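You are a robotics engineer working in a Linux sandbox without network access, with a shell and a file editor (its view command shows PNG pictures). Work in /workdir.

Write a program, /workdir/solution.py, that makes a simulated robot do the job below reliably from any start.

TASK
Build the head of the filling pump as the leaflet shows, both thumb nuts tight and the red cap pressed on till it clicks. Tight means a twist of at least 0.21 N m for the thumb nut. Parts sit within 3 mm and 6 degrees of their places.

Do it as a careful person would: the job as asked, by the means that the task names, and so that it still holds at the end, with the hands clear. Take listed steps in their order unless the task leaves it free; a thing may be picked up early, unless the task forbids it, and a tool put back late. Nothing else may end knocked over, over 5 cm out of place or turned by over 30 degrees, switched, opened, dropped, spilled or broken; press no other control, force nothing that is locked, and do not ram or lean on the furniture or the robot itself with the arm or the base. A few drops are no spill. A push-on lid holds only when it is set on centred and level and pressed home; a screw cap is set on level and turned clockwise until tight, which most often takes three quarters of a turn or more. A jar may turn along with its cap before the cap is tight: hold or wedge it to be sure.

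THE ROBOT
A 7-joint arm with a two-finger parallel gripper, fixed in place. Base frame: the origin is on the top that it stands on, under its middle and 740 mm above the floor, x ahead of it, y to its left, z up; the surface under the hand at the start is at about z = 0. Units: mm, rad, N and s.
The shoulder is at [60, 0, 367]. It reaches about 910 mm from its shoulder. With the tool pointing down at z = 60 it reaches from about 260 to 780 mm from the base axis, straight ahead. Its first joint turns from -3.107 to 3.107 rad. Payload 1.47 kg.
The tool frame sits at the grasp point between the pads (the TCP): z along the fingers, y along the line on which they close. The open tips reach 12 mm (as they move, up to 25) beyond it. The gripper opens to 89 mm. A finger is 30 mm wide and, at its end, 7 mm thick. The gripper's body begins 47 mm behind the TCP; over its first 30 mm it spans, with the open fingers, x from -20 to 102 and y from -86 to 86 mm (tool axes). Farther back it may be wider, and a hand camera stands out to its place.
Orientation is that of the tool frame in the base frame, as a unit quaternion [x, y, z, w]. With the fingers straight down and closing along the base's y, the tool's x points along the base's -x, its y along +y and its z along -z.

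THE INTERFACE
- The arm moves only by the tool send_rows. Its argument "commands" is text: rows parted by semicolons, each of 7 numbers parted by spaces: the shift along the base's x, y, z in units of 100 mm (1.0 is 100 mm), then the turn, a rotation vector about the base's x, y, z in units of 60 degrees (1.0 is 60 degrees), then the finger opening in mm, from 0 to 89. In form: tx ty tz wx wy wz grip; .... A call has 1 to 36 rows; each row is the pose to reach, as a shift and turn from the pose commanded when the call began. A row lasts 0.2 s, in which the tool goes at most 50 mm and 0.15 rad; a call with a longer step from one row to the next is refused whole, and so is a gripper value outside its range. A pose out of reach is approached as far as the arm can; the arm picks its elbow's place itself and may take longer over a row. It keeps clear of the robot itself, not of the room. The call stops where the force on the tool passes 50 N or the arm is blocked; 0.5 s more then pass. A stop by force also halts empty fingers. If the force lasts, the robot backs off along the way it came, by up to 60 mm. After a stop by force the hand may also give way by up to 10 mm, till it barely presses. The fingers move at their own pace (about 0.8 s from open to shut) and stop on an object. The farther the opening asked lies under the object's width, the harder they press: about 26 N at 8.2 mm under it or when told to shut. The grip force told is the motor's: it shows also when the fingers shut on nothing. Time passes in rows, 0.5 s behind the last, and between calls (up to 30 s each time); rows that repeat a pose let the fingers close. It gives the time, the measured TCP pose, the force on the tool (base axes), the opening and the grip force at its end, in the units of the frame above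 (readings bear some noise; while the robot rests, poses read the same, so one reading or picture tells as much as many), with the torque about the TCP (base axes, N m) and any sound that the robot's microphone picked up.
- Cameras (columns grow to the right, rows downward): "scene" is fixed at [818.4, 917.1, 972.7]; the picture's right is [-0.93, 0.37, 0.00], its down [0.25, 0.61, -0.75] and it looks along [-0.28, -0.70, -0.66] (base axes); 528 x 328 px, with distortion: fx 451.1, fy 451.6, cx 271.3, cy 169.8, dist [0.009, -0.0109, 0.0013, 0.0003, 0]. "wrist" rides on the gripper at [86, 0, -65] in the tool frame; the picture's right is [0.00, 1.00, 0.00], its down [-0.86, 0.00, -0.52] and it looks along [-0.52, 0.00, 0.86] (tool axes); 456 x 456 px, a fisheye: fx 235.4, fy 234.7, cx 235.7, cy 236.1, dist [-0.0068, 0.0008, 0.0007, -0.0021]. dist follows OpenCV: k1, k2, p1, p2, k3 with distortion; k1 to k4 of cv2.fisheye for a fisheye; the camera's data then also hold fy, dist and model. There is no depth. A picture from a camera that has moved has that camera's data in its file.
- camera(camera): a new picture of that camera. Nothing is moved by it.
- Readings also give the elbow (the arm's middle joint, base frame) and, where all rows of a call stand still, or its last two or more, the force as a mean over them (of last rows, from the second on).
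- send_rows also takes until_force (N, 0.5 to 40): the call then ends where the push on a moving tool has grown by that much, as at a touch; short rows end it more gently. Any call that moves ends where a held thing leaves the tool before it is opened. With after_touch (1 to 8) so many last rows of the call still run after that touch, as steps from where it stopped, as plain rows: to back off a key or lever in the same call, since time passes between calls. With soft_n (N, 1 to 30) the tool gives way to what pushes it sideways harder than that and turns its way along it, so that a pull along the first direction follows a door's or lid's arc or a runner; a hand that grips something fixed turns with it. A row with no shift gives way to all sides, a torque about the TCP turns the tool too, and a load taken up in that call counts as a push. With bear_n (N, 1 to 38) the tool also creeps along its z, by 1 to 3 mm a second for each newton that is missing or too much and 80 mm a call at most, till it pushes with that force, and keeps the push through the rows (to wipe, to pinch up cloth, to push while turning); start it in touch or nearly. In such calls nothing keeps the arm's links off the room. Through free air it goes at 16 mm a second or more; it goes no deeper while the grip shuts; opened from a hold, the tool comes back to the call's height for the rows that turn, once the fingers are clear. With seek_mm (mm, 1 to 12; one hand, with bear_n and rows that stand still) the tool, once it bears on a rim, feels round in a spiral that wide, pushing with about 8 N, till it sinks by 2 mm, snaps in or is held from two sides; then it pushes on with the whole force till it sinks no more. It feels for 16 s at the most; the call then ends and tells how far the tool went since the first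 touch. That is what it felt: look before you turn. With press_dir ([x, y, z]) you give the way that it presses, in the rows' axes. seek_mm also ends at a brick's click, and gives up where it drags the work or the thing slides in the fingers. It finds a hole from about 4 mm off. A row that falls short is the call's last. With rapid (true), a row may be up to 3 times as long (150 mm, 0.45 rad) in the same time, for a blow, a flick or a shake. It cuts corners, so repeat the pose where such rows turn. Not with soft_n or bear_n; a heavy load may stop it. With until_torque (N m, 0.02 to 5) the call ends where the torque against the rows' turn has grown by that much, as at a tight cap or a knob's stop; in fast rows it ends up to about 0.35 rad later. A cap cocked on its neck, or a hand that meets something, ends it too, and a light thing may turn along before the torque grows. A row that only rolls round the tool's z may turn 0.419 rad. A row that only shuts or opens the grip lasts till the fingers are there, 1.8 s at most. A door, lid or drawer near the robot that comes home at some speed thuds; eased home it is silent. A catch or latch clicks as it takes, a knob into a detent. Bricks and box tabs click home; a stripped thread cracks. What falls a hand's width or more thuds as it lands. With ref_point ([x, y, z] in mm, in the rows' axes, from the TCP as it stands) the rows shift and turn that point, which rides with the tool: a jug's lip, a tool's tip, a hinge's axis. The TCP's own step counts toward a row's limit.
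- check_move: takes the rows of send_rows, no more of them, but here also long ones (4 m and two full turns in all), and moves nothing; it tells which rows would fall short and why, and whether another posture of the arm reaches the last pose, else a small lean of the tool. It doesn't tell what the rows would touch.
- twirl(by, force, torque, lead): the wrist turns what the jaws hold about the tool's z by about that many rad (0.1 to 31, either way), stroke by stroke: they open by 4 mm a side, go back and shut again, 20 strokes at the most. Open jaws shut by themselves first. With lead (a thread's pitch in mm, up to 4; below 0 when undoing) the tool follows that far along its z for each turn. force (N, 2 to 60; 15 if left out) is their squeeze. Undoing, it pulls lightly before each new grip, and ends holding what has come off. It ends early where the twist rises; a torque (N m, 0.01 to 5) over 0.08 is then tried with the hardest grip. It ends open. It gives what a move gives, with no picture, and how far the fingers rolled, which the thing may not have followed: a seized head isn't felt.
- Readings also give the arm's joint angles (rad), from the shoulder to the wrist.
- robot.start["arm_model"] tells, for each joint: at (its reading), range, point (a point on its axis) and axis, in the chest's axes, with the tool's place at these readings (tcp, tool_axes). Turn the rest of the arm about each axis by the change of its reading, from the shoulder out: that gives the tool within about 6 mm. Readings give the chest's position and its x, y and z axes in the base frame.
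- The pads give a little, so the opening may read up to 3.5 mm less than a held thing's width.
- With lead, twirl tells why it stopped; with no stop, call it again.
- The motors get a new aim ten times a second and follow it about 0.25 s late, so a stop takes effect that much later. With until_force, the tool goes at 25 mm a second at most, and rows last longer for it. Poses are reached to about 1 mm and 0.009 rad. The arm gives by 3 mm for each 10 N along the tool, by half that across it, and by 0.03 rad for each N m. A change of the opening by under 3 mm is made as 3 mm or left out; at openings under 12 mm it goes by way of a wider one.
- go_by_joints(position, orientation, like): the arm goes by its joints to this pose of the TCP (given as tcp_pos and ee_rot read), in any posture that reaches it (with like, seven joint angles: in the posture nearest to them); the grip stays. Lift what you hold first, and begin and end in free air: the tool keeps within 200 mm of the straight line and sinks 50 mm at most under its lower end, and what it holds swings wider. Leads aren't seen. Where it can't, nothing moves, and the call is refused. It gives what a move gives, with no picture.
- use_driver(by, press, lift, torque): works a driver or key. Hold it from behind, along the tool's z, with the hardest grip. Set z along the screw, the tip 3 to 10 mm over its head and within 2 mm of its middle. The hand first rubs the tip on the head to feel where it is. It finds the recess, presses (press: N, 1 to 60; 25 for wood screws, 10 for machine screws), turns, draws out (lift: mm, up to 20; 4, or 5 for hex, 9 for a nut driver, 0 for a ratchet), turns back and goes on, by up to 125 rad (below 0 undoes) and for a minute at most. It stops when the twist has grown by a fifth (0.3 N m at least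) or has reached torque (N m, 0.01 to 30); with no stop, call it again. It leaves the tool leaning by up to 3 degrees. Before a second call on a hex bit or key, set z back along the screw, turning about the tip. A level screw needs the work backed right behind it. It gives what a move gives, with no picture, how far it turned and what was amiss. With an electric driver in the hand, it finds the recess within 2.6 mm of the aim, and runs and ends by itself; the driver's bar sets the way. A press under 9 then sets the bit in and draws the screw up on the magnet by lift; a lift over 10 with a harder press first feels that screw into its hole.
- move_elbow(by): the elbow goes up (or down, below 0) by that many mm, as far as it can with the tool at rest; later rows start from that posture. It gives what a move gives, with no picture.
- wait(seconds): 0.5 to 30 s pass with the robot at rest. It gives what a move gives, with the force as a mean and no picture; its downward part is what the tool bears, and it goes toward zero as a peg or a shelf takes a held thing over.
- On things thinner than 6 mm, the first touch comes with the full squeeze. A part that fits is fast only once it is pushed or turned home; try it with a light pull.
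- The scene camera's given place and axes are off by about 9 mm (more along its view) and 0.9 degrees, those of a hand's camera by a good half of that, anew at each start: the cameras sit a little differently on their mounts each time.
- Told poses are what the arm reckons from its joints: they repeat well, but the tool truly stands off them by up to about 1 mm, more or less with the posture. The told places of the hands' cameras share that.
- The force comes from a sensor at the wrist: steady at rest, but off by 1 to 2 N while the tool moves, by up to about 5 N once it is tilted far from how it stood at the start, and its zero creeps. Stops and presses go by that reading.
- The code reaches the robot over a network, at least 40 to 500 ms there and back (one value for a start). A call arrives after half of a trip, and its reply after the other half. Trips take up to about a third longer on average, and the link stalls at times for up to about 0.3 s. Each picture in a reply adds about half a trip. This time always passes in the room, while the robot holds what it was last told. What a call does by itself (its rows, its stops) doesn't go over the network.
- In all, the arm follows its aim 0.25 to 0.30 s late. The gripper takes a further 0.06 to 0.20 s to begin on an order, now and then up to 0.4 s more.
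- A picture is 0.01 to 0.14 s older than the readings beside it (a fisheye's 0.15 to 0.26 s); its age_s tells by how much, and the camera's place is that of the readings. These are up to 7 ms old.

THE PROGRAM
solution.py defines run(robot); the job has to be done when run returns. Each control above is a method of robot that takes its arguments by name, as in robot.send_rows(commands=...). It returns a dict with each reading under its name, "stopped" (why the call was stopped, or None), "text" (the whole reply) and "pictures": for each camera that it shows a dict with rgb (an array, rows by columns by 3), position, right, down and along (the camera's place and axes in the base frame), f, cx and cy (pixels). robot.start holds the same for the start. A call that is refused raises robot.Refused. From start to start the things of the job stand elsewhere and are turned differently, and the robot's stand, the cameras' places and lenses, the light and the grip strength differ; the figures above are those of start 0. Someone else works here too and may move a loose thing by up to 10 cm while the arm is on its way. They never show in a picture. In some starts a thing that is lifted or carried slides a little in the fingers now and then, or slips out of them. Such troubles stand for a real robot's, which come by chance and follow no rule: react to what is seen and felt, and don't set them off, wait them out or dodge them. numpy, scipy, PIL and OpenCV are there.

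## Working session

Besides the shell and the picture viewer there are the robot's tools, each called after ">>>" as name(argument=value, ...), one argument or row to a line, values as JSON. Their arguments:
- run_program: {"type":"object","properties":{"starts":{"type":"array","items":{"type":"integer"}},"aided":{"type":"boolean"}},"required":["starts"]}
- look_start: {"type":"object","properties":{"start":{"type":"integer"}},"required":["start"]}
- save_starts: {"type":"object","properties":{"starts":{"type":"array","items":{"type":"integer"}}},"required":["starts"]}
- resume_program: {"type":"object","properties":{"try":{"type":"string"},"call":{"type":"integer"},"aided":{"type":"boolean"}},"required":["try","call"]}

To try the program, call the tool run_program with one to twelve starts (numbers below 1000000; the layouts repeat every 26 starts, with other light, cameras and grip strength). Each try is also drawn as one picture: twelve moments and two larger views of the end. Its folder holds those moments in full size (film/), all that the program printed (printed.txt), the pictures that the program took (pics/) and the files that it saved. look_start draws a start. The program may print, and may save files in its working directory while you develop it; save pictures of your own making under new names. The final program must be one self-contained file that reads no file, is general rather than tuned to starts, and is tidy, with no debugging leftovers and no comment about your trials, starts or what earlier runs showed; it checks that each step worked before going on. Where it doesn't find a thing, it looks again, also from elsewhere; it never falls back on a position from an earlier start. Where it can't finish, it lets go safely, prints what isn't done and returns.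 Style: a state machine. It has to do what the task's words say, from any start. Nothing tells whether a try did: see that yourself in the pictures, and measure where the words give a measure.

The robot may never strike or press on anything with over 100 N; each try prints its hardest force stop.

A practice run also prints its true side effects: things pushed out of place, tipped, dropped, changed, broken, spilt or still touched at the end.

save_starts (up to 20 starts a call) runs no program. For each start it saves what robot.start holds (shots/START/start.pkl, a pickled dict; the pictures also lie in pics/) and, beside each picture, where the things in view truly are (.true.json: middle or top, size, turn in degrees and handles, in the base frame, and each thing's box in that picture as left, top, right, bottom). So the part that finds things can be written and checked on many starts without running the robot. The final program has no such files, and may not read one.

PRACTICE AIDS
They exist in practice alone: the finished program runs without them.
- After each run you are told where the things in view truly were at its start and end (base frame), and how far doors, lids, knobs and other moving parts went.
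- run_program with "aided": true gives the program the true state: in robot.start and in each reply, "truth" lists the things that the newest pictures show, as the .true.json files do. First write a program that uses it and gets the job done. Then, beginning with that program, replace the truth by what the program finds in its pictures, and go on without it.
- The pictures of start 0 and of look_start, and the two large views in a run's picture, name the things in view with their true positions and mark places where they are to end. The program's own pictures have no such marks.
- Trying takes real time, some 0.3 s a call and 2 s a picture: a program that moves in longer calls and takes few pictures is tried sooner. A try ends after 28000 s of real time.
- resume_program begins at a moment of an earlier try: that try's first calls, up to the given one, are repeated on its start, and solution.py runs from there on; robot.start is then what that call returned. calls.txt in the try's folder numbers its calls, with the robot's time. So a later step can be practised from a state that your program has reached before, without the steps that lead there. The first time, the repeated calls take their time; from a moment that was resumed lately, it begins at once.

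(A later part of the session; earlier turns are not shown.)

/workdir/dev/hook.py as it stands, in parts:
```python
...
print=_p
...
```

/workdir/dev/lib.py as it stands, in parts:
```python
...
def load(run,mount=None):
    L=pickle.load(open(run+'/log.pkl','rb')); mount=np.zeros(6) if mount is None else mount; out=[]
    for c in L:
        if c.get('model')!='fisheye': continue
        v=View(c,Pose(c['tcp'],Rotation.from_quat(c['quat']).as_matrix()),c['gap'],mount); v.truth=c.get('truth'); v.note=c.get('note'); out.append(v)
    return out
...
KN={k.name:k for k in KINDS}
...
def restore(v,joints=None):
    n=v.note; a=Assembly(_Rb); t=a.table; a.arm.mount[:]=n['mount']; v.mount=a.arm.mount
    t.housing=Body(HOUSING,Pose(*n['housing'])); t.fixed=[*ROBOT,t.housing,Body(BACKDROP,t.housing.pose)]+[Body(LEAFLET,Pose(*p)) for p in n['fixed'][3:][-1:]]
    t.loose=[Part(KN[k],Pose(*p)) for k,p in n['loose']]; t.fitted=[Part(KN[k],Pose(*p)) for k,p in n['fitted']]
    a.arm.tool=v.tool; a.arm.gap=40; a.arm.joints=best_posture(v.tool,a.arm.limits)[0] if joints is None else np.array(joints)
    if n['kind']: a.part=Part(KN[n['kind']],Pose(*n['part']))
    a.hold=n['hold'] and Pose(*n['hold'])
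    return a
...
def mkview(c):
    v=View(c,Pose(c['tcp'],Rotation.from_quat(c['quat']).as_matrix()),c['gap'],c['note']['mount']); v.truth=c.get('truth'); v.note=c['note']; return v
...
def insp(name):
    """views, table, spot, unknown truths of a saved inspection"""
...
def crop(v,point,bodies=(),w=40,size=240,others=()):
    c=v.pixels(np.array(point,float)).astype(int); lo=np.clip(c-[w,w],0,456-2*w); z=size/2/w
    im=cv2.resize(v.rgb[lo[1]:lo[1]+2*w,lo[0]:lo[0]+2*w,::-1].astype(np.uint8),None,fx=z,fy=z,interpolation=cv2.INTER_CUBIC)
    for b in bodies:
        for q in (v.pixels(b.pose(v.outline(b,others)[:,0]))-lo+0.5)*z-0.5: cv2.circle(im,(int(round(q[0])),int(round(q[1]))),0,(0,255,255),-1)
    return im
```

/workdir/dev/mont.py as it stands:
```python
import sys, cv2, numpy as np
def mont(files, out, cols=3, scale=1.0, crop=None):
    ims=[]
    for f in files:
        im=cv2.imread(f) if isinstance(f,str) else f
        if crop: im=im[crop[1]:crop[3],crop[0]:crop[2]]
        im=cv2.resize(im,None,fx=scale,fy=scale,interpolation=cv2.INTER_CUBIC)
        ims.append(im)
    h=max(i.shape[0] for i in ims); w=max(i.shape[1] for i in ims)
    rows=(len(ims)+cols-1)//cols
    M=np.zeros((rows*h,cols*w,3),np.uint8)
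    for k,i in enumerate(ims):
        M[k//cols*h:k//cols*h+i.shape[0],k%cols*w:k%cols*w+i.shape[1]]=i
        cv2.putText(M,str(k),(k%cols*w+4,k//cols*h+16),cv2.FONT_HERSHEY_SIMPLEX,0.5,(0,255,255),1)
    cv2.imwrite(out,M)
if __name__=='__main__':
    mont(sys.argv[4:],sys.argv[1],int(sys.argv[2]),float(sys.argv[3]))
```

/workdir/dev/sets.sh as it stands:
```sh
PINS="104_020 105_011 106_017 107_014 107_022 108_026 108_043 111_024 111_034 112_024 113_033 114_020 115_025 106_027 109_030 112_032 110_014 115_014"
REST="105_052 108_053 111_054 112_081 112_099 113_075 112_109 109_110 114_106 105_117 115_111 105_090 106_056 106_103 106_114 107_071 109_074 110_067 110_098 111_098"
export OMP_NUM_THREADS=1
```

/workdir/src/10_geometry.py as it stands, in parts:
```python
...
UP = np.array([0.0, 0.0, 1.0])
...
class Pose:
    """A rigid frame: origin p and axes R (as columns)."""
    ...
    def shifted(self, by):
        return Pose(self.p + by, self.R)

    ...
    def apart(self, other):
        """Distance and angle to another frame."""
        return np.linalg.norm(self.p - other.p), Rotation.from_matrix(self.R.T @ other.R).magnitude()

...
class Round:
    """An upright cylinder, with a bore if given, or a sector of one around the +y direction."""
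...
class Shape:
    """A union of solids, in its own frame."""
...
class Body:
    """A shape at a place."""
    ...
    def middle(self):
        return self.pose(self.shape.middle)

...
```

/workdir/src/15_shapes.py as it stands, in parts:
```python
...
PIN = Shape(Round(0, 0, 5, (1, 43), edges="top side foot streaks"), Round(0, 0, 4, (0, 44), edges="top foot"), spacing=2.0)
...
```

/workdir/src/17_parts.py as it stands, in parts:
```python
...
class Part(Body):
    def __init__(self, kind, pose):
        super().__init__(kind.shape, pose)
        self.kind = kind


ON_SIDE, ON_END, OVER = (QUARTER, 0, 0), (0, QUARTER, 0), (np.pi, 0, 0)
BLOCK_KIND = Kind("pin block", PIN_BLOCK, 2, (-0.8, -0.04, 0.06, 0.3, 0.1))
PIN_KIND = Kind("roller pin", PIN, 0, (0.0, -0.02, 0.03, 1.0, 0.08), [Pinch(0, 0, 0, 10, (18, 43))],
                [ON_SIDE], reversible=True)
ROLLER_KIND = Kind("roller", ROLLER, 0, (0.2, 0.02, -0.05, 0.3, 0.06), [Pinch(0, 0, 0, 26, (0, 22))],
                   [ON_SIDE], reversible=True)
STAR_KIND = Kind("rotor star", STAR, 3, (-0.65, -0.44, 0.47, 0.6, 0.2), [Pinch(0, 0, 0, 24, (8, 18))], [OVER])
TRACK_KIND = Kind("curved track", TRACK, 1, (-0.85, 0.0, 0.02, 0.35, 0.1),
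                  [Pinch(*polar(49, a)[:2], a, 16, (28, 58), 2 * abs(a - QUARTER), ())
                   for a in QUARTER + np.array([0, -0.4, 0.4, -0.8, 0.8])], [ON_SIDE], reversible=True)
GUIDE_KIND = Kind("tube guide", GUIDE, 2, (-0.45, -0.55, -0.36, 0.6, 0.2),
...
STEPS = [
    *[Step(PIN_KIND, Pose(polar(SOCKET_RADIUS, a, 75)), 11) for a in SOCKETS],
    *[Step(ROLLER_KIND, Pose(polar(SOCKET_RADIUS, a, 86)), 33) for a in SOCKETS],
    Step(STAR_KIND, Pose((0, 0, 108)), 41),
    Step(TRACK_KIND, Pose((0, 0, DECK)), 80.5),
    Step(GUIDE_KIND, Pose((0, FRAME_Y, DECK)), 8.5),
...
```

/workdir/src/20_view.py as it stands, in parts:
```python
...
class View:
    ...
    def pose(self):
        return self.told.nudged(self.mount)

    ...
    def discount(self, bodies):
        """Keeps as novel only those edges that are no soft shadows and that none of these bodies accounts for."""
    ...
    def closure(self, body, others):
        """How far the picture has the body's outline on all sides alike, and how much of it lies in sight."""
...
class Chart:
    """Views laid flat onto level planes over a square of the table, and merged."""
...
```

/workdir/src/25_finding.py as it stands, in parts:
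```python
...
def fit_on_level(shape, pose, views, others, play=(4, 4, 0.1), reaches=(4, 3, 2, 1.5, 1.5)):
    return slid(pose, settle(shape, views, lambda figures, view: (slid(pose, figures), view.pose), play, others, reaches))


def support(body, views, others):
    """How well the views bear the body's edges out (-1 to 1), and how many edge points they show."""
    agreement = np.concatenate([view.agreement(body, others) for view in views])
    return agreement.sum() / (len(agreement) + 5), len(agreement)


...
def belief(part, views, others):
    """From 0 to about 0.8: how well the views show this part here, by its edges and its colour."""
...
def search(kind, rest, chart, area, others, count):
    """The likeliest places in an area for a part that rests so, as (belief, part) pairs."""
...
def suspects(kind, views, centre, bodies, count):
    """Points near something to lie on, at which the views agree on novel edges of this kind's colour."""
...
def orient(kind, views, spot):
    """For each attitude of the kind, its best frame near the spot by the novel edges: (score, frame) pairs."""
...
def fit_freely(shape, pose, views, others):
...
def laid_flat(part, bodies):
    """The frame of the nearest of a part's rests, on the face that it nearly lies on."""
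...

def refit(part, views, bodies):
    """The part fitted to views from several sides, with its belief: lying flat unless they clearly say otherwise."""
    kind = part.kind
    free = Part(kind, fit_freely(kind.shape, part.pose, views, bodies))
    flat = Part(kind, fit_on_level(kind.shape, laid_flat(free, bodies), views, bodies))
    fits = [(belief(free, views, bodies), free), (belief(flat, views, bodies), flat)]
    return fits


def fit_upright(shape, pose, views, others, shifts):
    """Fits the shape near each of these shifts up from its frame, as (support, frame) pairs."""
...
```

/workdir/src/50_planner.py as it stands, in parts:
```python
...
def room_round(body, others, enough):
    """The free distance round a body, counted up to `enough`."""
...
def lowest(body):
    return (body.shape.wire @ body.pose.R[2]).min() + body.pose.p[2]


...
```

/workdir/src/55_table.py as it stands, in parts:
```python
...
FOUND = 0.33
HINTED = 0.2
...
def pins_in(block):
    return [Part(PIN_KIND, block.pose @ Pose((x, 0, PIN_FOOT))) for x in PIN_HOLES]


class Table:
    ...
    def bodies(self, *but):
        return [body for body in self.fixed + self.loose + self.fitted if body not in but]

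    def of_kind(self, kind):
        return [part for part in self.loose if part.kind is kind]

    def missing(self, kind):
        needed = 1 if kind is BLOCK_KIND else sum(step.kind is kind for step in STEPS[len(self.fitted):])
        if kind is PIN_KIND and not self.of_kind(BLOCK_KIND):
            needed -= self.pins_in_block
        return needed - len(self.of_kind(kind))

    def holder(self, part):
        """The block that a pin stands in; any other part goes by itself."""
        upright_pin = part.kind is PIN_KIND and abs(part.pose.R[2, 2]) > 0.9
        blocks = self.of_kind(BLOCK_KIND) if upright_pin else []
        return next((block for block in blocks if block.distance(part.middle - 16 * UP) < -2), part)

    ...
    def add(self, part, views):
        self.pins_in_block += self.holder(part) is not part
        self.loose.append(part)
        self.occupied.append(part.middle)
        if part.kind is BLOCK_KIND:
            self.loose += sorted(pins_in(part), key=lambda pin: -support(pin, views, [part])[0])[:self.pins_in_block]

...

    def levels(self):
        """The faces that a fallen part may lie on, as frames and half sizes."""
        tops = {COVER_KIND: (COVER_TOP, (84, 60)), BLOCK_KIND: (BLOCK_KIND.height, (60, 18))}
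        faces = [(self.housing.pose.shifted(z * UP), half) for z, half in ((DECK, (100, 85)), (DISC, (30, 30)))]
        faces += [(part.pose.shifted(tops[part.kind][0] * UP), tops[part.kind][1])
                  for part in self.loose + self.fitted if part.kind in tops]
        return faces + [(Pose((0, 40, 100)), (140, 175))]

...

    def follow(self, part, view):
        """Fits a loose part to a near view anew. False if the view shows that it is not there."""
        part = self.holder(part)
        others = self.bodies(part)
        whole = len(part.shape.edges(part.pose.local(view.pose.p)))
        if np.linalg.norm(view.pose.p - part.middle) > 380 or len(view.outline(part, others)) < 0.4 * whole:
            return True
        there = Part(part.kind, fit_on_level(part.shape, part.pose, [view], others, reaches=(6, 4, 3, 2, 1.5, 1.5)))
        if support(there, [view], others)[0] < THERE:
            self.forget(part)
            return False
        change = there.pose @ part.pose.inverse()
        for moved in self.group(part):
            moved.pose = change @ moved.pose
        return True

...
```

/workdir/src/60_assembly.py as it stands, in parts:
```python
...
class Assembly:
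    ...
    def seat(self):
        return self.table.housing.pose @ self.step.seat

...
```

```bash
cd /workdir && sleep 100; pgrep -f t51 | wc -l; cat > dev/t52.py <<'EOF'
exec(open('dev/lib.py').read())
import os
def rows(n): return pickle.load(open(f'dev/hyp/{n}.fit','rb'))
def good(r): return r['off'][0]<(12 if 'star' in r['k'] else 5) and r['off'][1]<15
def fmt(r): return '%s b%.2f s%.1f w%d d%.0f/%.0f rm%.1f far%.0f z%.0f n%d'%(r['k'][-5:],r['b'],r['sc'],r['w'],*r['off'],r['room'],r['far'],Part(KN[r['k']],Pose(*r['p'])).middle[2],r['n'])
for n in sys.argv[1:]:
    R=[r for r in rows(n) if -2.5<r['room']<2.5]; R.sort(key=lambda r:-r['b'])
    G=[r for r in R if good(r)]; F=[r for r in R if not good(r)]
    print(n,'|',' ; '.join(fmt([r for r in G if r['w']==w][0]) for w in (0,1) if any(r['w']==w for r in G)),'|| F',fmt(F[0]) if F else '')
EOF
. dev/sets.sh; python dev/t52.py $PINS $REST
```

```text
0
104_020 |  || F r pin b0.18 s5.2 w0 d5/13 rm-1.2 far6 z105 n477
105_011 |  || F r pin b0.14 s5.2 w1 d12/4 rm-0.1 far3 z38 n482
106_017 | r pin b0.41 s15.7 w0 d1/0 rm-0.3 far23 z75 n480 ; r pin b0.41 s10.5 w1 d1/0 rm-0.1 far23 z75 n474 || F r pin b0.28 s9.5 w0 d9/20 rm1.7 far24 z83 n487
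107_014 | r pin b0.45 s13.4 w1 d4/0 rm-0.0 far95 z5 n485 || F r pin b0.45 s13.4 w0 d5/6 rm-2.2 far94 z5 n480
107_022 | r pin b0.38 s12.1 w0 d2/3 rm0.9 far27 z77 n468 ; r pin b0.40 s10.5 w1 d2/0 rm-0.0 far26 z75 n477 || F r pin b0.25 s10.4 w1 d7/0 rm0.7 far26 z82 n481
108_026 | r pin b0.21 s5.6 w0 d1/1 rm0.4 far119 z6 n486 ; r pin b0.21 s5.6 w1 d0/0 rm-0.0 far120 z5 n486 || F r pin b0.17 s3.9 w0 d10/13 rm-1.1 far111 z8 n484
108_043 |  || F r pin b0.14 s2.0 w0 d9/25 rm1.0 far10 z99 n476
111_024 | r pin b0.37 s13.1 w0 d3/2 rm1.5 far24 z77 n489 ; r pin b0.36 s12.8 w1 d2/0 rm-0.1 far25 z75 n482 || F r pin b0.30 s9.0 w0 d8/23 rm0.0 far26 z83 n485
111_034 | r pin b0.34 s11.3 w0 d3/0 rm-1.7 far29 z73 n462 ; r pin b0.37 s9.9 w1 d1/0 rm-0.1 far30 z75 n464 || F r pin b0.26 s6.8 w0 d6/12 rm-2.1 far28 z77 n463
112_024 | r pin b0.35 s12.2 w0 d2/0 rm1.5 far38 z76 n491 ; r pin b0.32 s12.5 w1 d1/0 rm-0.2 far38 z75 n491 || F r pin b0.22 s8.4 w1 d6/0 rm-0.1 far36 z75 n491
113_033 |  || F r pin b0.18 s4.1 w0 d13/10 rm1.8 far80 z39 n482
114_020 | r pin b0.36 s10.9 w0 d3/1 rm-1.6 far28 z77 n473 ; r pin b0.36 s10.6 w1 d3/0 rm-1.3 far29 z75 n458 || F r pin b0.22 s8.0 w0 d9/31 rm-1.7 far32 z83 n481
115_025 | r pin b0.31 s9.3 w0 d2/0 rm0.4 far22 z86 n488 ; r pin b0.30 s7.2 w1 d4/14 rm-1.3 far22 z81 n444 || F r pin b0.29 s7.0 w0 d8/0 rm-1.5 far28 z86 n459
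106_027 |  || F 
109_030 |  || F r pin b0.09 s1.4 w0 d12/14 rm-0.1 far5 z107 n484
112_032 | r pin b0.07 s1.8 w1 d1/0 rm-0.0 far1 z98 n290 || F r pin b0.18 s2.0 w0 d11/29 rm0.9 far4 z108 n486
110_014 |  || F r pin b0.15 s4.4 w0 d11/31 rm-1.5 far6 z35 n483
115_014 |  || F r pin b0.03 s1.8 w1 d20/90 rm-1.1 far12 z40 n464
105_052 | oller b0.53 s7.2 w0 d1/1 rm1.1 far11 z14 n234 ; oller b0.47 s7.7 w1 d1/0 rm-0.0 far10 z13 n234 || F oller b0.30 s7.6 w0 d2/64 rm-1.3 far10 z14 n236
108_053 | oller b0.28 s5.2 w0 d3/0 rm0.4 far58 z86 n202 ; oller b0.21 s5.1 w1 d1/0 rm-0.0 far58 z83 n210 || F oller b0.09 s2.7 w0 d3/57 rm-1.0 far59 z86 n228
111_054 | oller b0.33 s3.3 w0 d1/1 rm-0.6 far3 z125 n230 || F oller b0.12 s2.6 w1 d7/22 rm-0.9 far0 z117 n232
112_081 | oller b0.40 s11.8 w0 d3/1 rm2.4 far171 z15 n234 ; oller b0.27 s8.6 w1 d2/0 rm-0.0 far172 z13 n234 || F oller b0.23 s5.6 w0 d5/87 rm-0.9 far171 z11 n235
112_099 | oller b0.36 s9.5 w0 d3/0 rm1.1 far149 z14 n234 ; oller b0.31 s9.9 w1 d3/0 rm-0.0 far149 z13 n234 || F oller b0.39 s7.7 w0 d3/84 rm-0.1 far149 z12 n235
113_075 | oller b0.28 s5.2 w0 d1/1 rm0.1 far175 z13 n132 ; oller b0.27 s4.8 w1 d1/0 rm-0.1 far175 z13 n132 || F oller b0.31 s4.4 w0 d4/77 rm-1.5 far173 z12 n140
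112_109 | oller b0.21 s3.9 w1 d1/0 rm-2.4 far1 z100 n199 || F oller b0.08 s2.3 w1 d3/90 rm-0.8 far2 z96 n177
109_110 | b nut b0.27 s2.7 w0 d1/1 rm-1.6 far2 z153 n250 || F b nut b0.12 s1.6 w0 d3/18 rm-1.7 far4 z152 n244
114_106 | b nut b0.32 s9.6 w0 d0/2 rm0.8 far18 z149 n285 ; b nut b0.34 s9.6 w1 d1/0 rm-0.1 far19 z148 n283 || F b nut b0.36 s5.9 w1 d6/0 rm-0.0 far24 z148 n244
105_117 | b nut b0.57 s7.1 w0 d3/4 rm1.3 far151 z10 n126 ; b nut b0.48 s6.1 w1 d1/0 rm-0.1 far151 z8 n141 || F b nut b0.48 s6.1 w1 d3/180 rm-0.1 far149 z8 n112
115_111 | b nut b0.31 s10.2 w0 d2/7 rm-0.3 far206 z9 n273 ; b nut b0.31 s11.0 w1 d2/0 rm-0.0 far207 z8 n269 || F b nut b0.17 s7.0 w1 d8/90 rm-0.0 far201 z14 n278
105_090 | guide b0.41 s12.5 w0 d2/1 rm0.9 far132 z10 n693 ; guide b0.41 s12.5 w1 d1/0 rm-0.1 far132 z9 n694 || F guide b0.14 s5.6 w0 d9/1 rm0.7 far128 z11 n661
106_056 | b nut b0.56 s4.5 w0 d3/11 rm1.3 far140 z11 n113 ; b nut b0.44 s4.5 w1 d1/0 rm-0.1 far140 z8 n119 || F b nut b0.42 s2.6 w0 d14/170 rm2.2 far140 z21 n158
106_103 | d cap b0.39 s10.3 w0 d1/1 rm0.0 far41 z146 n207 ; d cap b0.36 s10.0 w1 d0/0 rm-0.1 far41 z145 n202 || F d cap b0.31 s8.0 w0 d2/64 rm-2.3 far41 z146 n187
106_114 | d cap b0.27 s7.3 w0 d1/1 rm-1.0 far15 z151 n209 ; d cap b0.21 s7.6 w1 d1/6 rm-0.8 far16 z151 n208 || F d cap b0.32 s5.7 w0 d2/57 rm-1.1 far15 z152 n203
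107_071 |  || F 
109_074 |  star b0.52 s15.5 w0 d1/2 rm0.5 far85 z80 n689 ;  star b0.52 s13.7 w1 d1/0 rm-0.1 far86 z79 n682 || F  star b0.17 s5.3 w0 d11/174 rm0.6 far82 z83 n685
110_067 | guide b0.24 s2.2 w0 d1/2 rm-1.0 far75 z21 n505 ; guide b0.24 s3.0 w1 d1/0 rm-0.1 far75 z21 n499 || F 
110_098 | d cap b0.54 s10.8 w0 d3/2 rm0.6 far28 z12 n214 ; d cap b0.51 s12.0 w1 d1/0 rm-0.0 far25 z11 n208 || F d cap b0.59 s11.9 w0 d2/87 rm2.0 far27 z12 n212
111_098 | oller b0.70 s15.6 w0 d1/1 rm0.6 far56 z12 n237 ; oller b0.68 s15.5 w1 d0/0 rm-0.0 far56 z11 n236 || F oller b0.23 s6.9 w1 d5/90 rm-0.1 far52 z13 n206
```

```bash
cd /workdir && cat > dev/t53.py <<'EOF'
# support of standing pins (seat / hole), true against empty, with and without streaks
exec(open('dev/lib.py').read())
import os
PLAIN=Shape(Round(0,0,5,(1,43),edges="top side"),Round(0,0,4,(0,44),edges="top"),spacing=2.0)
out=[]
for f in sorted(os.listdir('dev/insp')):
    V,a,spot,T=insp(f[:-4]); t=a.table
    allT=[x for v in V for x in v.truth or [] if x['name']=='roller pin']
    rollT=[x for v in V for x in v.truth or [] if x['name']=='pump roller' and x['centre'][2]>60]
    C=[('seat',Part(PIN_KIND,t.housing.pose@s.seat)) for s in STEPS[:3] if not rollT and len(t.fitted)<4]+[('hole',p) for b in t.of_kind(BLOCK_KIND) for p in pins_in(b)]
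    for w,p in C:
        if np.linalg.norm((p.middle-spot)[:2])>70: continue
        B=[b for b in t.bodies() if not (b.shape is PIN and np.linalg.norm(b.middle-p.middle)<6)]
        for v in V: v.discount(B)
        d=min([np.linalg.norm(p.middle-x['centre']) for x in allT],default=99)
        r=[]
        for sh in (PIN,PLAIN):
            q=Body(sh,fit_on_level(sh,p.pose,V,B,play=(0.7,0.7,0.01)))
            r+=[support(q,V,B)[0],np.mean([v.closure(q,B)[0] for v in V])]
        out.append((w,d<3,d<12,f[:-4],r))
for w in('seat','hole'):
    for tr in ((1,1),(0,1),(0,0)):
        R=np.array([o[4] for o in out if o[0]==w and (o[1],o[2])==tr])
        if len(R): print(w,tr,len(R)); print(np.percentile(R,[0,10,50,90,100],axis=0).T)
EOF
export OMP_NUM_THREADS=1; timeout 550 python dev/t53.py
```

```text
seat (1, 1) 38
[[ 0.09  0.17  0.27  0.36  0.38]
 [ 0.01  0.03  0.1   0.14  0.17]
 [ 0.18  0.22  0.31  0.45  0.59]
 [-0.01  0.    0.1   0.18  0.19]]
seat (0, 1) 2
[[ 0.03  0.04  0.07  0.1   0.11]
 [ 0.01  0.02  0.03  0.04  0.04]
 [-0.    0.    0.01  0.02  0.02]
 [-0.05 -0.05 -0.05 -0.05 -0.05]]
seat (0, 0) 33
[[-0.17 -0.1  -0.03  0.07  0.12]
 [-0.04 -0.02 -0.    0.01  0.03]
 [-0.02  0.02  0.09  0.25  0.38]
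 [-0.06 -0.03 -0.01 -0.    0.01]]
hole (1, 1) 13
[[0.05 0.13 0.23 0.29 0.3 ]
 [0.06 0.07 0.17 0.3  0.35]
 [0.32 0.37 0.45 0.54 0.59]
 [0.23 0.26 0.34 0.48 0.5 ]]
hole (0, 0) 11
[[-0.17 -0.17 -0.09 -0.02 -0.01]
 [-0.14 -0.12 -0.07 -0.05 -0.04]
 [-0.03  0.02  0.05  0.1   0.29]
 [ 0.    0.01  0.05  0.09  0.22]]
```

```bash
cd /workdir && cat > dev/t54.py <<'EOF'
# verify views of pins -> dev/pinviews.pkl
exec(open('dev/lib.py').read())
out=[]
for f in sorted(glob.glob('runs/01[67]_*/log.pkl')):
    for c in pickle.load(open(f,'rb')):
        if c.get('model')=='fisheye' and c['note']['state']=='verify' and len(c['note']['fitted'])<3: out.append((f,c))
pickle.dump(out,open('dev/pinviews.pkl','wb')); print(len(out))
EOF
cat > dev/t55.py <<'EOF'
exec(open('dev/lib.py').read())
PLAIN=Shape(Round(0,0,5,(1,43),edges="top side"),Round(0,0,4,(0,44),edges="top"),spacing=2.0)
out=[]; ims=[]
for f,c in pickle.load(open('dev/pinviews.pkl','rb')):
    v=mkview(c); a=restore(v); t=a.table; B=t.bodies(); v.discount(B); allT=[x for x in v.truth or [] if x['name']=='roller pin']
    for i in range(len(t.fitted),3):
        p=Part(PIN_KIND,t.housing.pose@STEPS[i].seat); d=min([np.linalg.norm(p.middle-x['centre']) for x in allT],default=99)
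        r=[]
        for sh in (PIN,PLAIN):
            q=Body(sh,fit_on_level(sh,p.pose,[v],B,play=(0.7,0.7,0.01)))
            r+=[support(q,[v],B)[0],v.closure(q,B)[0]]
        out.append((d<3,d<12,r))
        if d<3 and len(out)%7==0: ims.append(crop(v,p.middle,w=50,size=300))
for tr in ((1,1),(0,1),(0,0)):
    R=np.array([o[2] for o in out if (o[0],o[1])==tr])
    if len(R): print(tr,len(R)); print(np.percentile(R,[0,10,50,90,100],axis=0).T)
cv2.imwrite('v/a.png',mont(ims[:10],5))
EOF
export OMP_NUM_THREADS=1; timeout 550 python dev/t54.py; timeout 400 python dev/t55.py
```

```text
104
(1, 1) 92
[[ 0.03  0.2   0.34  0.44  0.52]
 [-0.01  0.03  0.12  0.23  0.3 ]
 [ 0.15  0.26  0.48  0.58  0.61]
 [-0.04  0.02  0.17  0.3   0.44]]
(0, 1) 3
[[ 0.02  0.05  0.18  0.22  0.22]
 [ 0.03  0.03  0.05  0.08  0.08]
 [ 0.07  0.08  0.09  0.2   0.23]
 [-0.04 -0.03 -0.01  0.    0.  ]]
(0, 0) 129
[[-0.26 -0.18 -0.08  0.02  0.16]
 [-0.07 -0.01  0.    0.02  0.07]
 [-0.13 -0.03  0.05  0.18  0.43]
 [-0.1  -0.04 -0.01  0.01  0.07]]Traceback (most recent call last):
  File "/workdir/dev/t55.py", line 17, in <module>
    cv2.imwrite('v/a.png',mont(ims[:10],5))
                          ~~~~^^^^^^^^^^^^
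  File "/workdir/dev/mont.py", line 15, in mont
    cv2.imwrite(out,M)
    ~~~~~~~~~~~^^^^^^^
cv2.error: OpenCV(4.12.0) :-1: error: (-5:Bad argument) in function 'imwrite'
> Overload resolution failed:
>  - Expected 'filename' to be a str or path-like object
>  - Expected 'filename' to be a str or path-like object
```

```bash
cd /workdir && cat > dev/t56.py <<'EOF'
exec(open('dev/t52.py').read().split('for n in sys')[0])
by=collections.defaultdict(list)
for f in sorted(glob.glob('dev/hyp/*.fit')):
    n=f[8:-4]; R=[r for r in rows(n) if -2.5<r['room']<2.5 and r['off'][0]>22]
    for k in {r['k'] for r in R}:
        by[k].append((max((r for r in R if r['k']==k),key=lambda r:r['b']),n))
for k,L in by.items():
    L.sort(key=lambda x:-x[0]['b']); print(k,len(L),'median %.2f'%np.median([r['b'] for r,_ in L]))
    for r,n in L[:6]: print('   ',n,fmt(r),Part(KN[r['k']],Pose(*r['p'])).middle.round(),'l%.0f'%np.degrees(Pose(*r['p']).lean))
EOF
python dev/t56.py
```

```text
roller 16 median 0.07
    111_063 oller b0.17 s2.1 w0 d289/4 rm-0.9 far252 z20 n143 [560.  14.  20.] l18
    114_009 oller b0.17 s8.4 w0 d851/46 rm-2.3 far3 z15 n238 [  35. -257.   15.] l46
    112_012 oller b0.14 s7.9 w0 d836/43 rm-0.9 far4 z16 n236 [ 200. -415.   16.] l43
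    113_075 oller b0.11 s1.9 w1 d32/0 rm1.0 far157 z36 n175 [ 454. -158.   36.] l90
    112_075 oller b0.08 s1.8 w0 d439/31 rm-0.0 far137 z57 n219 [363.   2.  57.] l59
    112_099 oller b0.08 s2.0 w0 d233/15 rm-0.3 far135 z56 n218 [364.   3.  56.] l75
thumb nut 15 median 0.08
    106_056 b nut b0.25 s1.7 w1 d28/180 rm-0.3 far140 z36 n186 [ 356. -212.   36.] l180
    113_009 b nut b0.22 s8.4 w0 d183/97 rm-1.5 far114 z14 n259 [ 451. -332.   14.] l97
    112_009 b nut b0.22 s9.2 w0 d709/151 rm-0.9 far4 z13 n288 [786.  94.  13.] l151
    111_009 b nut b0.20 s7.2 w0 d272/80 rm-0.9 far44 z14 n257 [ 588. -177.   14.] l80
    111_054 b nut b0.10 s4.6 w0 d201/26 rm-0.4 far4 z126 n232 [324. 148. 126.] l26
    109_009 b nut b0.10 s6.9 w1 d829/180 rm-0.1 far125 z8 n301 [733. 309.   8.] l180
roller pin 18 median 0.11
    113_039 r pin b0.41 s9.0 w0 d137/58 rm-1.3 far238 z9 n322 [581. 165.   9.] l76
    113_055 r pin b0.26 s7.8 w1 d309/72 rm0.8 far242 z60 n322 [ 264. -105.   60.] l90
    113_036 r pin b0.19 s5.4 w1 d197/72 rm-0.1 far3 z5 n474 [643. 144.   5.] l90
    113_030 r pin b0.18 s4.8 w0 d225/72 rm1.6 far143 z44 n323 [263.  14.  44.] l90
    113_049 r pin b0.18 s10.8 w0 d522/16 rm0.3 far93 z21 n484 [312. 645.  21.] l34
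    113_052 r pin b0.18 s7.6 w0 d430/56 rm-0.9 far134 z25 n286 [ 570. -270.   25.] l74
tube guide 7 median 0.11
    105_096 guide b0.23 s4.7 w1 d22/0 rm-0.1 far20 z9 n595 [635.  87.   9.] l90
    107_091 guide b0.23 s3.1 w0 d23/5 rm0.1 far142 z11 n595 [288. 613.  11.] l95
    108_117 guide b0.17 s5.3 w0 d22/2 rm-1.1 far99 z9 n724 [330. 127.   9.] l88
    105_090 guide b0.11 s5.2 w1 d23/0 rm-0.1 far109 z9 n668 [352.  45.   9.] l90
    113_015 guide b0.05 s3.5 w0 d64/6 rm1.9 far266 z27 n688 [244. 401.  27.] l6
    113_018 guide b0.04 s2.3 w1 d53/0 rm-0.0 far53 z21 n661 [134. 436.  21.] l0
curved track 1 median -0.00
    107_077 track b-0.00 s1.3 w1 d586/0 rm-0.0 far315 z34 n73 [-137.  183.   34.] l90
pin block 1 median 0.23
    108_073 block b0.23 s3.6 w0 d25/0 rm0.7 far21 z9 n323 [577. 224.   9.] l0
rotor star 5 median 0.08
    109_074  star b0.16 s4.5 w0 d29/1 rm0.4 far86 z80 n627 [ 347. -109.   80.] l179
    109_009  star b0.11 s3.0 w1 d25/0 rm-0.0 far141 z9 n724 [735. 325.   9.] l0
    109_083  star b0.08 s4.2 w1 d33/0 rm-0.0 far33 z79 n712 [ 325. -109.   79.] l180
    109_080  star b0.08 s3.8 w0 d34/3 rm1.9 far33 z81 n716 [ 324. -110.   81.] l177
    113_009  star b0.02 s1.2 w1 d695/180 rm-0.1 far102 z9 n705 [ 465. -329.    9.] l180
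```

```bash
cd /workdir && cat dev/hook.py; grep -n "" runs/017_start109/trace.txt | sed -n 1,200p | cut -c1-170 | grep -n -i -E "drop|setback|sight|truth|approach|follow" | head -40
```

```text
# ===== DEV HOOK
import pickle as _pk, time as _tm, traceback as _tb
_LOG=[]; _OUT=[]; _S={'a':None,'state':'','t':0,'calls':0}
def _p(*a):
    _OUT.append('%3d %4.0f '%(_S['calls'],_S['t'])+' '.join(str(x) for x in a))
print=_p
def _f(v,n=1): return '['+' '.join('%.*f'%(n,x) for x in np.ravel(v))+']'
def _pp(P): return (P.p.copy(),P.R.copy()) if P is not None else None
class _R:
    def __init__(s,r): s.r=r; s.start=r.start; s.Refused=r.Refused
    def __getattr__(s,n):
        def call(**k):
            _S['calls']+=1
            try: rep=getattr(s.r,n)(**k)
            except s.r.Refused as e:
                _p('  REFUSED',n,str(e)[:300],'from',_f(_S['a'].arm.joints,2),'to',_f(k.get('like',[]),2)); raise
            _S['t']=rep.get('time_s',_S['t']); a=_S['a']
            if n=='camera':
                p=dict(rep['pictures']['wrist']); p.update(tcp=a.arm.tool.p.tolist(),quat=Rotation.from_matrix(a.arm.tool.R).as_quat().tolist(),gap=a.arm.gap,truth=rep.get('truth'),
                    note=dict(state=_S['state'],mount=a.arm.mount.copy(),hold=_pp(a.hold),goal=_pp(a.goal),kind=a.part and a.part.kind.name,part=a.part and _pp(a.part.pose),housing=a.table.housing and _pp(a.table.housing.pose),
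                    fixed=[_pp(b.pose) for b in a.table.fixed],loose=[(b.kind.name,_pp(b.pose)) for b in a.table.loose],fitted=[(b.kind.name,_pp(b.pose)) for b in a.table.fitted],call=_S['calls']))
                _LOG.append(p); _p('  pic',len(_LOG)-1)
            else:
                opt={x:y for x,y in k.items() if x not in('commands','position','orientation','like')}
                short='approached as far' in rep['text']
                if rep['stopped'] or rep.get('heard') or short or n=='twirl' or 'soft_n' in k or 'bear_n' in k:
                    _p('  ',n,' '.join('%s=%s'%(x[:5],y) for x,y in opt.items()),_f(rep['tcp_pos']),'F',_f(rep['ft_force']),'T',_f(rep['torque'],3),'gap',rep['finger_gap'],rep['finger_force'],(rep['stopped'] or '')[:60 if 'force on the tool changed' not in (rep['stopped'] or '') else 18],rep.get('heard') or '',('SHORT q '+_f(rep['joint angles'],2)+' '+rep['text'][max(0,rep['text'].find('approached as far')-150):][:320].replace('\n',' ')) if short else '',rep.get('fingers rolled',''))
                if n=='go_by_joints':
                    d=np.abs(np.array(rep['joint angles'])-k['like']).max()
                    if d>0.15 and abs(k['like'][1])>0.15: _p('   posture off',_f(k['like'],2),_f(rep['joint angles'],2))
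            return rep
        return call
def _wrap(name):
    f=getattr(Assembly,name)
    def g(self):
        _S['state']=name; t0=_tm.process_time()
        _p('==',name,len(self.table.fitted),'tcp',_f(self.arm.tool.p,0))
        if name=='approach':
            pl=self.plan; w=[pl.pick.tool]
            _p('  ',self.part.kind.name,_f(self.part.middle),'cost %.2f tilt %.0f'%(pl.cost,np.degrees(np.pi-w[0].lean)),'tips',_f(pl.grip.tool((0,0,fingertip(pl.grip.width)))),'w',pl.grip.width,'ways',len(pl.pick.open_way.frames),len(pl.pick.loaded_way.frames),'q',_f(pl.pick.open_way.joints,2))
        if name in('release','press') and self.hold:
            P=self.arm.tool@self.hold; _p('   ended off goal (housing axes)',self.part.kind.name,_f(self.table.housing.pose.R.T@(P.p-self.goal.p),2),'ang %.1f'%np.degrees(P.apart(self.goal)[1]),'toolx',_f(self.table.housing.pose.R.T@self.arm.tool.R[:,0]))
        r=f(self)
        if name=='measure': _p('   housing',_f(self.table.housing.pose.p,2),'%.2f'%np.degrees(self.table.housing.pose.yaw),'mount',_f(self.arm.mount[:3],2),_f(self.arm.mount[3:]*1000)); _p('   loose',[(p.kind.name,_f(p.middle[:2],0)) for p in self.table.loose])
        if _tm.process_time()-t0>8: _p('   cpu %.0f'%(_tm.process_time()-t0))
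        return r
    setattr(Assembly,name,g)
for _n in _STATES: _wrap(_n)
_fih=fit_in_hand
def fit_in_hand(kind,hold,view,*a):
    r=h=_fih(kind,hold,view,*a); m=kind.shape.middle
    tr=[t for t in (_LOG[-1]['truth'] or []) if np.linalg.norm(np.array(t['centre'])-view.tool(h(m)))<40 and t['size'][2]<200]
    tr.sort(key=lambda t:np.linalg.norm(np.array(t['centre'])-view.tool(h(m))))
    _p('   hold',kind.name,'d',_f(h(m)-hold(m),2),_f(np.degrees(Rotation.from_matrix(h.R@hold.R.T).as_rotvec())),'s %.2f'%support(Body(kind.shape,view.tool@h),[view],*a)[0],*[('true-est',_f(view.tool.local(t['centre'])-h(m)),'tilt',t['tilt']) for t in tr[:1]])
    return r
_sb=Assembly.setback
def _setback(self,reason,state):
    if isinstance(reason,Exception) and not isinstance(reason,Stuck): _p('CRASH',_tb.format_exc())
    return _sb(self,reason,state)
Assembly.setback=_setback
_fu=fit_upright
def fit_upright(shape,pose,views,others,shifts):
    r=_fu(shape,pose,views,others,shifts)
    if _S['state']=='verify': _p('   seat',len(views),_f([x[0] for x in r[:8]],2),'h %.1f'%(r[0][1].p[2]-pose.p[2]))
    return r
_fol=Table.follow
def _follow(self,part,view):
    b=part.pose; r=_fol(self,part,view)
    if r is False or part is _S['a'].part: _p('   follow',part.kind.name,r,_f(part.pose.p-b.p),'s %.2f'%support(part,[view],self.bodies(part))[0])
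    return r
Table.follow=_follow
_add=Table.add
def _add2(self,part,views):
    _p('   add',part.kind.name,_f(part.middle,0),'zaxis',_f(part.pose.R[:,2]),'b %.2f'%belief(part,views,self.bodies())); _add(self,part,views)
Table.add=_add2
def run(robot):
    import builtins
    t0=_tm.time()
    try:
        a=Assembly(_R(robot)); _S['a']=a; a.run()
    except Exception:
        _p('CRASH',_tb.format_exc())
    finally:
        _pk.dump(_LOG,open('log.pkl','wb')); open('trace.txt','w').write('\n'.join(_OUT)+'\n')
        sb=[l[18:70] for l in _OUT if 'Setback' in l]
        builtins.print(_OUT[-1][-300:],'| real %.0f cpu %.0f'%(_tm.time()-t0,_tm.process_time()),'| setbacks',len(sb))
27:27: 26   74    sight  star 0.60 [746 323 9] l0 off 14 | guide 0.48 [708 187 21] l0 off 1 | guide 0.36 [708 187 21] l180 off 24
28:28: 26   74    truth ('guide', (709.0, 187.0, 21.0), 0) ('b nut', (23.0, -241.0, 8.0), 0) (' star', (759.0, 329.0, 9.0), 0) ('b nut', (424.0, -461.0, 8.0), 0)
36:36: 34  101    sight b nut 0.57 [22 -241 8] l0 off 1 | b nut 0.36 [23 -241 8] l180 off 23 | b nut 0.08 [-74 -106 8] l180 off 189
37:37: 34  101    truth ('b nut', (23.0, -241.0, 8.0), 0) (' star', (759.0, 329.0, 9.0), 0) ('b nut', (424.0, -461.0, 8.0), 0)
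45:45: 42  125    sight  star 0.62 [748 323 9] l0 off 13 |  star 0.33 [757 328 9] l180 off 25 |  star 0.22 [746 333 9] l0 off 14
46:46: 42  125    truth (' star', (759.0, 329.0, 9.0), 0) ('b nut', (424.0, -461.0, 8.0), 0)
53:53: 52  149    sight b nut 0.52 [422 -461 8] l0 off 2 | b nut 0.31 [423 -460 8] l180 off 24 | b nut 0.10 [422 -472 8] l0 off 11
54:54: 52  149    truth ('b nut', (424.0, -461.0, 8.0), 0)
58:58: 52  149 == approach 0 tcp [403 -481 144]
63:63: 59  172    follow roller pin True [-1.1 -0.9 -0.0] s 0.56
78:78: 77  205 == approach 1 tcp [436 -49 241]
83:83: 82  215    follow roller pin True [0.1 -0.3 -0.0] s 0.53
86:86: 88  228    DROP roller pin insert [420 -99 100]
88:88: 94  236 Setback: the roller pin slipped out over its seat
96:96: 99  246 Setback: the roller pin is not in its seat
102:102:107  261    sight r pin 0.42 [276 -145 12] l69 off 183 | r pin 0.38 [270 -147 5] l90 off 195 | r pin 0.38 [556 -221 12] l69 off 210
103:103:107  261    truth ('r pin', (421.0, -99.0, 97.0), 0)
107:107:107  261 == approach 1 tcp [400 -79 224]
110:110:110  284    follow roller pin True [-0.1 -0.6 0.0] s 0.30
111:111:110  284 Setback: things are not where they were
113:113:110  284 == approach 1 tcp [420 -99 216]
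116:116:113  288    follow roller pin True [0.7 -0.0 0.0] s 0.31
119:119:115  293    follow roller pin True [-0.5 -0.9 0.0] s 0.35
131:131:130  318 == approach 2 tcp [420 -100 205]
136:136:135  329    follow roller pin True [0.3 0.0 -0.0] s 0.54
139:139:141  341    DROP roller pin insert [452 -67 108]
141:141:147  350 Setback: the roller pin slipped out over its seat
150:150:152  360 == approach 3 tcp [431 -88 241]
153:153:155  369    follow roller True [2.3 -0.3 0.0] s 0.78
156:156:157  374    follow roller True [0.0 0.1 0.0] s 0.66
163:163:165  386 Setback: the roller slipped out
169:169:173  399    sight oller 0.68 [440 139 11] l0 off 2 | oller 0.23 [440 140 13] l90 off 14 | oller 0.04 [544 29 11] l0 off 151
170:170:173  399    truth ('oller', (442.0, 140.0, 11.0), 0)
174:174:173  399 == approach 3 tcp [407 63 144]
177:177:176  414    follow roller True [0.7 0.0 0.0] s 0.77
180:180:178  420    follow roller True [-0.1 -0.0 0.0] s 0.57
197:197:195  448 == approach 4 tcp [405 -52 206]
200:200:198  459    follow roller True [-0.0 1.4 0.0] s 0.80
```

```bash
cd /workdir && python - <<'EOF'
p='src/25_finding.py'; s=open(p).read()
a=s.index('def refit('); b=s.index('def fit_upright(')
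s=s[:a]+'''def search_fallen(kind, views, spots, bodies):
    """How a part of this kind may lie near these spots, flat or leaning on something: (belief, part) pairs."""
    tried, parts = [], []
    found = sorted((pair for spot in spots for pair in orient(kind, views, spot)), key=lambda pair: -pair[0])
    for score, pose in found:
        part = Part(kind, pose)
        if score < max(1, 0.5 * found[0][0]) or len(tried) == 7:
            break
        if not any(part.resembles(other, 0.4 * kind.shape.radius, 0.55) for other in tried):
            tried.append(part)
            free = Part(kind, fit_freely(kind.shape, pose, views, bodies))
            flat = Part(kind, fit_on_level(kind.shape, laid_flat(free, bodies), views, bodies))
            parts += [flat] * bool(min(lowest(flat), room_round(flat, bodies, 3.0)) < 2)
            parts += [free] * bool(room_round(free, bodies, 3.0) < 2.5 and not free.resembles(flat, 6, 0.14))
    return [(belief(part, views, bodies), part) for part in parts]


'''+s[b:]
open(p,'w').write(s)

p='src/17_parts.py'; s=open(p).read()
s=s.replace('''        self.kind = kind

''','''        self.kind = kind

    @property
    def upright(self):
        return any((self.pose @ alike).lean < 0.02 for alike in self.kind.alike)

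    def resembles(self, other, distance, angle):
        """Whether the other lies within this distance and angle of it, as far as the two can be told apart."""
        axes = np.array([self.pose.R @ alike.R for alike in self.kind.alike])
        cosines = (axes * other.pose.R).sum(1)[:, 0 if self.kind.folds else 2:].min(1)
        return np.linalg.norm(self.middle - other.middle) < distance and cosines.max() > np.cos(angle)

''')
open(p,'w').write(s)

p='src/55_table.py'; s=open(p).read()
a=s.index('    def levels('); b=s.index('    def follow(')
s=s[:a]+'''    def standing(self, views, centre, reach, cell):
        """The missing parts that the views may show upright on the table, as (belief, part) pairs."""
        chart, rest = Chart(views, centre, reach, cell, self.bodies()), Pose(R=self.housing.pose.R)
        return [pair for kind in self.wanted() for pair in search(kind, rest, chart, self.missing(kind) + 4)]

    def fallen(self, views, centre):
        """The missing parts that the views may show lying any way, anywhere; only those near the centre count fully."""
        bodies, found = self.bodies(), []
        for kind in self.wanted():
            seats = [Part(kind, self.housing.pose @ step.seat.shifted(step.rest * UP))
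                     for step in STEPS[len(self.fitted):] if step.kind is kind]
            holes = [pin for block in self.of_kind(BLOCK_KIND) for pin in pins_in(block) if kind is PIN_KIND]
            likely = [part for part in seats + holes if np.linalg.norm(part.middle - centre) < NEAR]
            spots = suspects(kind, views, centre, bodies, 4) + [part.middle + 4 * UP for part in likely]
            found += search_fallen(kind, views, spots, bodies)
            found += [(0.8 * support(part, views, bodies)[0], part) for part in likely if kind is PIN_KIND]
        return [(min(1.5 * certainty, np.inf if np.linalg.norm(part.middle - centre) < NEAR else FOUND), part)
                for certainty, part in found]

    def take_stock(self, sightings, views):
        """Adds the missing parts that are clearly sighted and returns them; notes hints of the others."""
        known = list(self.loose)
        sightings = [(certainty - 0.15 * sum(part.resembles(other, 8, 0.5) for other in self.mistaken), part)
                     for certainty, part in sightings]
        for certainty, part in sorted(sightings, key=lambda pair: -pair[0]):
            if self.missing(part.kind) > 0 and room_round(part, self.bodies(self.holder(part)), 1.0) > -2.5:
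                if certainty > FOUND:
                    self.add(part, views)
                elif certainty > HINTED:
                    self.hints.append((part.kind, part.middle))
        return [part for part in self.loose if part not in known]

'''+s[b:]
open(p,'w').write(s)
EOF
```

```text
(no output)
```

```bash
cd /workdir && cat > dev/t57.py <<'EOF'
exec(open('dev/t52.py').read().split('for n in sys')[0])
for f in sorted(glob.glob('dev/hyp/*.fit')):
    n=f[8:-4]; V,a,spot,T=insp(n); R=[r for r in rows(n) if -2.5<r['room']<2.5]
    for x in T:
        c=np.array(x['centre']); far=np.linalg.norm((c-spot)[:2])
        if far>230 or x['tilt']%180>5 or 'pin' in x['name'].split()[-1]: continue
        k=TK[x['name']]; Q=[(r,Part(k,Pose(*r['p']))) for r in R if r['k']==k.name]
        Q=sorted([(r,p) for r,p in Q if np.linalg.norm(p.middle-c)<25],key=lambda q:-q[0]['b'])
        print(n,k.name[-5:],x['tilt'],'far %.0f'%far,*['| b%.2f s%.1f d%.0f l%.0f'%(r['b'],r['sc'],np.linalg.norm(p.middle-c),np.degrees(p.pose.lean)) for r,p in [q for q in Q if q[0]['w']][:2]])
EOF
OMP_NUM_THREADS=1 python dev/t57.py
```

```text
104_009  star 0 far 4 | b0.66 s18.3 d11 l0 | b0.66 s10.4 d11 l0
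104_012 b nut 0 far 3 | b0.48 s12.1 d2 l0 | b0.48 s11.1 d2 l0
104_012 b nut 0 far 184 | b0.47 s8.3 d3 l0
104_020 b nut 0 far 141
104_023 b nut 0 far 141
104_066 track 0 far 51 | b0.62 s4.3 d1 l0 | b0.62 s4.9 d1 l0
104_076 guide 0 far 3 | b0.59 s11.7 d1 l0 | b0.59 s13.3 d1 l0
105_042 oller 0 far 121 | b0.72 s9.2 d0 l0 | b0.72 s13.3 d0 l0
105_076 track 0 far 22 | b0.65 s7.3 d1 l0 | b0.11 s3.1 d7 l0
105_117 b nut 180 far 152 | b0.48 s6.1 d3 l0 | b0.48 s6.1 d1 l180
105_126 b nut 180 far 1 | b0.53 s8.5 d1 l180 | b0.53 s8.4 d1 l180
105_129 b nut 180 far 2 | b0.53 s13.8 d1 l180 | b0.53 s13.7 d1 l180
105_132 b nut 180 far 1 | b0.56 s14.8 d1 l180 | b0.56 s14.1 d1 l180
105_135 b nut 180 far 1 | b0.53 s10.3 d1 l180 | b0.53 s13.8 d1 l180
106_009 b nut 0 far 3 | b0.49 s12.0 d1 l0 | b0.49 s12.1 d1 l0
106_056  star 0 far 1
106_056 b nut 0 far 141 | b0.44 s4.5 d1 l0 | b0.41 s3.2 d7 l0
106_059  star 0 far 1
106_062  star 0 far 66
106_065  star 0 far 211
107_009 oller 0 far 3 | b0.73 s16.0 d0 l0 | b0.73 s16.2 d0 l0
107_047 oller 0 far 9 | b0.71 s17.7 d1 l0 | b0.71 s16.7 d1 l0
107_085 block 0 far 11 | b0.72 s10.7 d2 l0 | b0.72 s10.5 d2 l0
108_009 b nut 0 far 2 | b0.35 s8.0 d1 l0 | b0.35 s8.3 d1 l0
108_065 oller 0 far 192 | b0.61 s8.9 d1 l0 | b0.61 s10.0 d1 l0
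108_073 block 0 far 4 | b0.54 s3.9 d1 l0 | b0.54 s3.7 d1 l0
108_093 guide 0 far 4 | b0.61 s10.6 d0 l0 | b0.61 s8.6 d0 l0
108_103 cover 0 far 4 | b0.37 s1.5 d0 l0
108_143 b nut 0 far 2 | b0.52 s11.4 d1 l0 | b0.52 s10.2 d1 l0
108_155 d cap 0 far 15 | b0.67 s11.5 d1 l0 | b0.66 s7.9 d1 l0
109_009  star 0 far 152 | b0.59 s18.7 d3 l0 | b0.59 s11.9 d3 l0
109_009 guide 0 far 4 | b0.48 s13.1 d1 l0 | b0.48 s11.3 d1 l0
109_012 b nut 0 far 4 | b0.59 s8.2 d1 l0 | b0.58 s15.4 d1 l0
109_015  star 0 far 17 | b0.61 s20.2 d2 l0 | b0.61 s21.0 d2 l0
109_018 b nut 0 far 2 | b0.50 s7.1 d2 l0 | b0.50 s11.7 d2 l0
109_045 oller 0 far 58 | b0.67 s8.3 d2 l0 | b0.67 s16.2 d2 l0
109_060 oller 0 far 1 | b0.68 s17.0 d1 l0 | b0.68 s16.7 d1 l0
109_074  star 180 far 84 | b0.52 s13.7 d1 l180 | b0.51 s15.5 d1 l180
109_080  star 180 far 9 | b0.60 s18.2 d1 l180 | b0.60 s16.7 d0 l180
109_083  star 180 far 10 | b0.57 s16.7 d1 l180 | b0.57 s15.8 d1 l180
110_009 b nut 0 far 2 | b0.57 s11.1 d0 l0 | b0.57 s7.3 d1 l0
110_040 oller 0 far 69 | b0.65 s8.2 d1 l0 | b0.65 s15.4 d1 l0
110_046 oller 0 far 7 | b0.64 s6.1 d1 l0 | b0.63 s7.1 d1 l0
110_067 guide 180 far 74 | b0.24 s3.0 d1 l180 | b0.24 s2.4 d1 l180
110_070 guide 180 far 1 | b0.34 s5.8 d1 l180 | b0.33 s5.3 d1 l180
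110_073 guide 180 far 1 | b0.32 s6.6 d1 l180 | b0.32 s7.4 d1 l180
110_076 guide 180 far 2 | b0.35 s7.6 d2 l180 | b0.35 s5.9 d2 l180
111_009 cover 0 far 4 | b0.43 s1.3 d1 l0
111_012 guide 0 far 3 | b0.54 s10.5 d1 l0 | b0.54 s10.7 d1 l0
111_015 b nut 0 far 4 | b0.60 s14.6 d2 l0 | b0.60 s13.1 d2 l0
111_024 b nut 0 far 157
111_054 b nut 0 far 160
111_098 oller 180 far 55 | b0.68 s15.5 d0 l0 | b0.68 s16.7 d1 l0
111_102 block 0 far 9 | b0.51 s9.1 d1 l0 | b0.50 s6.4 d1 l0
111_127 guide 0 far 2 | b0.55 s12.1 d1 l0 | b0.55 s6.7 d1 l0
111_138 cover 0 far 77 | b0.46 s2.5 d2 l0
112_009 oller 0 far 4 | b0.73 s16.8 d1 l0 | b0.73 s17.3 d1 l0
112_009 guide 0 far 106 | b0.49 s12.3 d2 l0 | b0.49 s8.3 d2 l0
112_012 b nut 0 far 5 | b0.65 s13.7 d1 l0 | b0.65 s13.2 d1 l0
112_012 b nut 0 far 100 | b0.32 s9.0 d1 l0
112_015 oller 0 far 4 | b0.74 s16.6 d2 l0 | b0.74 s16.1 d2 l0
112_066 guide 0 far 201 | b0.40 s11.0 d2 l0 | b0.40 s11.0 d2 l0
113_009 cover 0 far 142 | b0.62 s2.4 d3 l0
113_009 d cap 0 far 3 | b0.77 s9.4 d1 l0 | b0.77 s17.1 d1 l0
113_012 b nut 0 far 2 | b0.71 s7.9 d1 l0 | b0.70 s11.2 d1 l0
113_015  star 0 far 4 | b0.68 s23.8 d11 l0 | b0.68 s8.0 d11 l0
113_018 guide 0 far 1 | b0.67 s13.7 d1 l0 | b0.67 s11.8 d1 l0
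113_030 oller 0 far 4 | b0.66 s6.9 d1 l0 | b0.66 s8.4 d1 l0
114_009 b nut 0 far 3 | b0.64 s9.7 d1 l0 | b0.64 s9.1 d1 l0
114_012 oller 0 far 2 | b0.81 s7.7 d0 l0 | b0.81 s14.9 d1 l0
114_050 oller 0 far 94 | b0.71 s16.8 d1 l0 | b0.71 s9.8 d1 l0
114_056 oller 0 far 2 | b0.70 s17.1 d1 l0 | b0.70 s18.0 d0 l0
115_009 oller 0 far 3 | b0.72 s15.0 d1 l0 | b0.72 s7.5 d1 l0
115_052 oller 0 far 1 | b0.78 s7.6 d0 l0 | b0.77 s8.0 d0 l0
115_062 oller 0 far 15 | b0.61 s15.7 d1 l0 | b0.61 s11.5 d1 l0
115_083 guide 0 far 54 | b0.41 s8.3 d1 l0 | b0.41 s10.5 d1 l0
115_099 b nut 0 far 2 | b0.60 s6.2 d1 l0 | b0.60 s8.0 d1 l0
115_111 b nut 180 far 207 | b0.31 s11.0 d2 l180 | b0.30 s10.2 d3 l180
115_114 b nut 180 far 2 | b0.56 s8.3 d1 l0 | b0.56 s14.1 d1 l180
115_117 b nut 180 far 2 | b0.52 s12.7 d0 l180 | b0.52 s13.2 d1 l180
115_120 b nut 180 far 1 | b0.54 s13.5 d0 l180 | b0.54 s14.0 d0 l180
```

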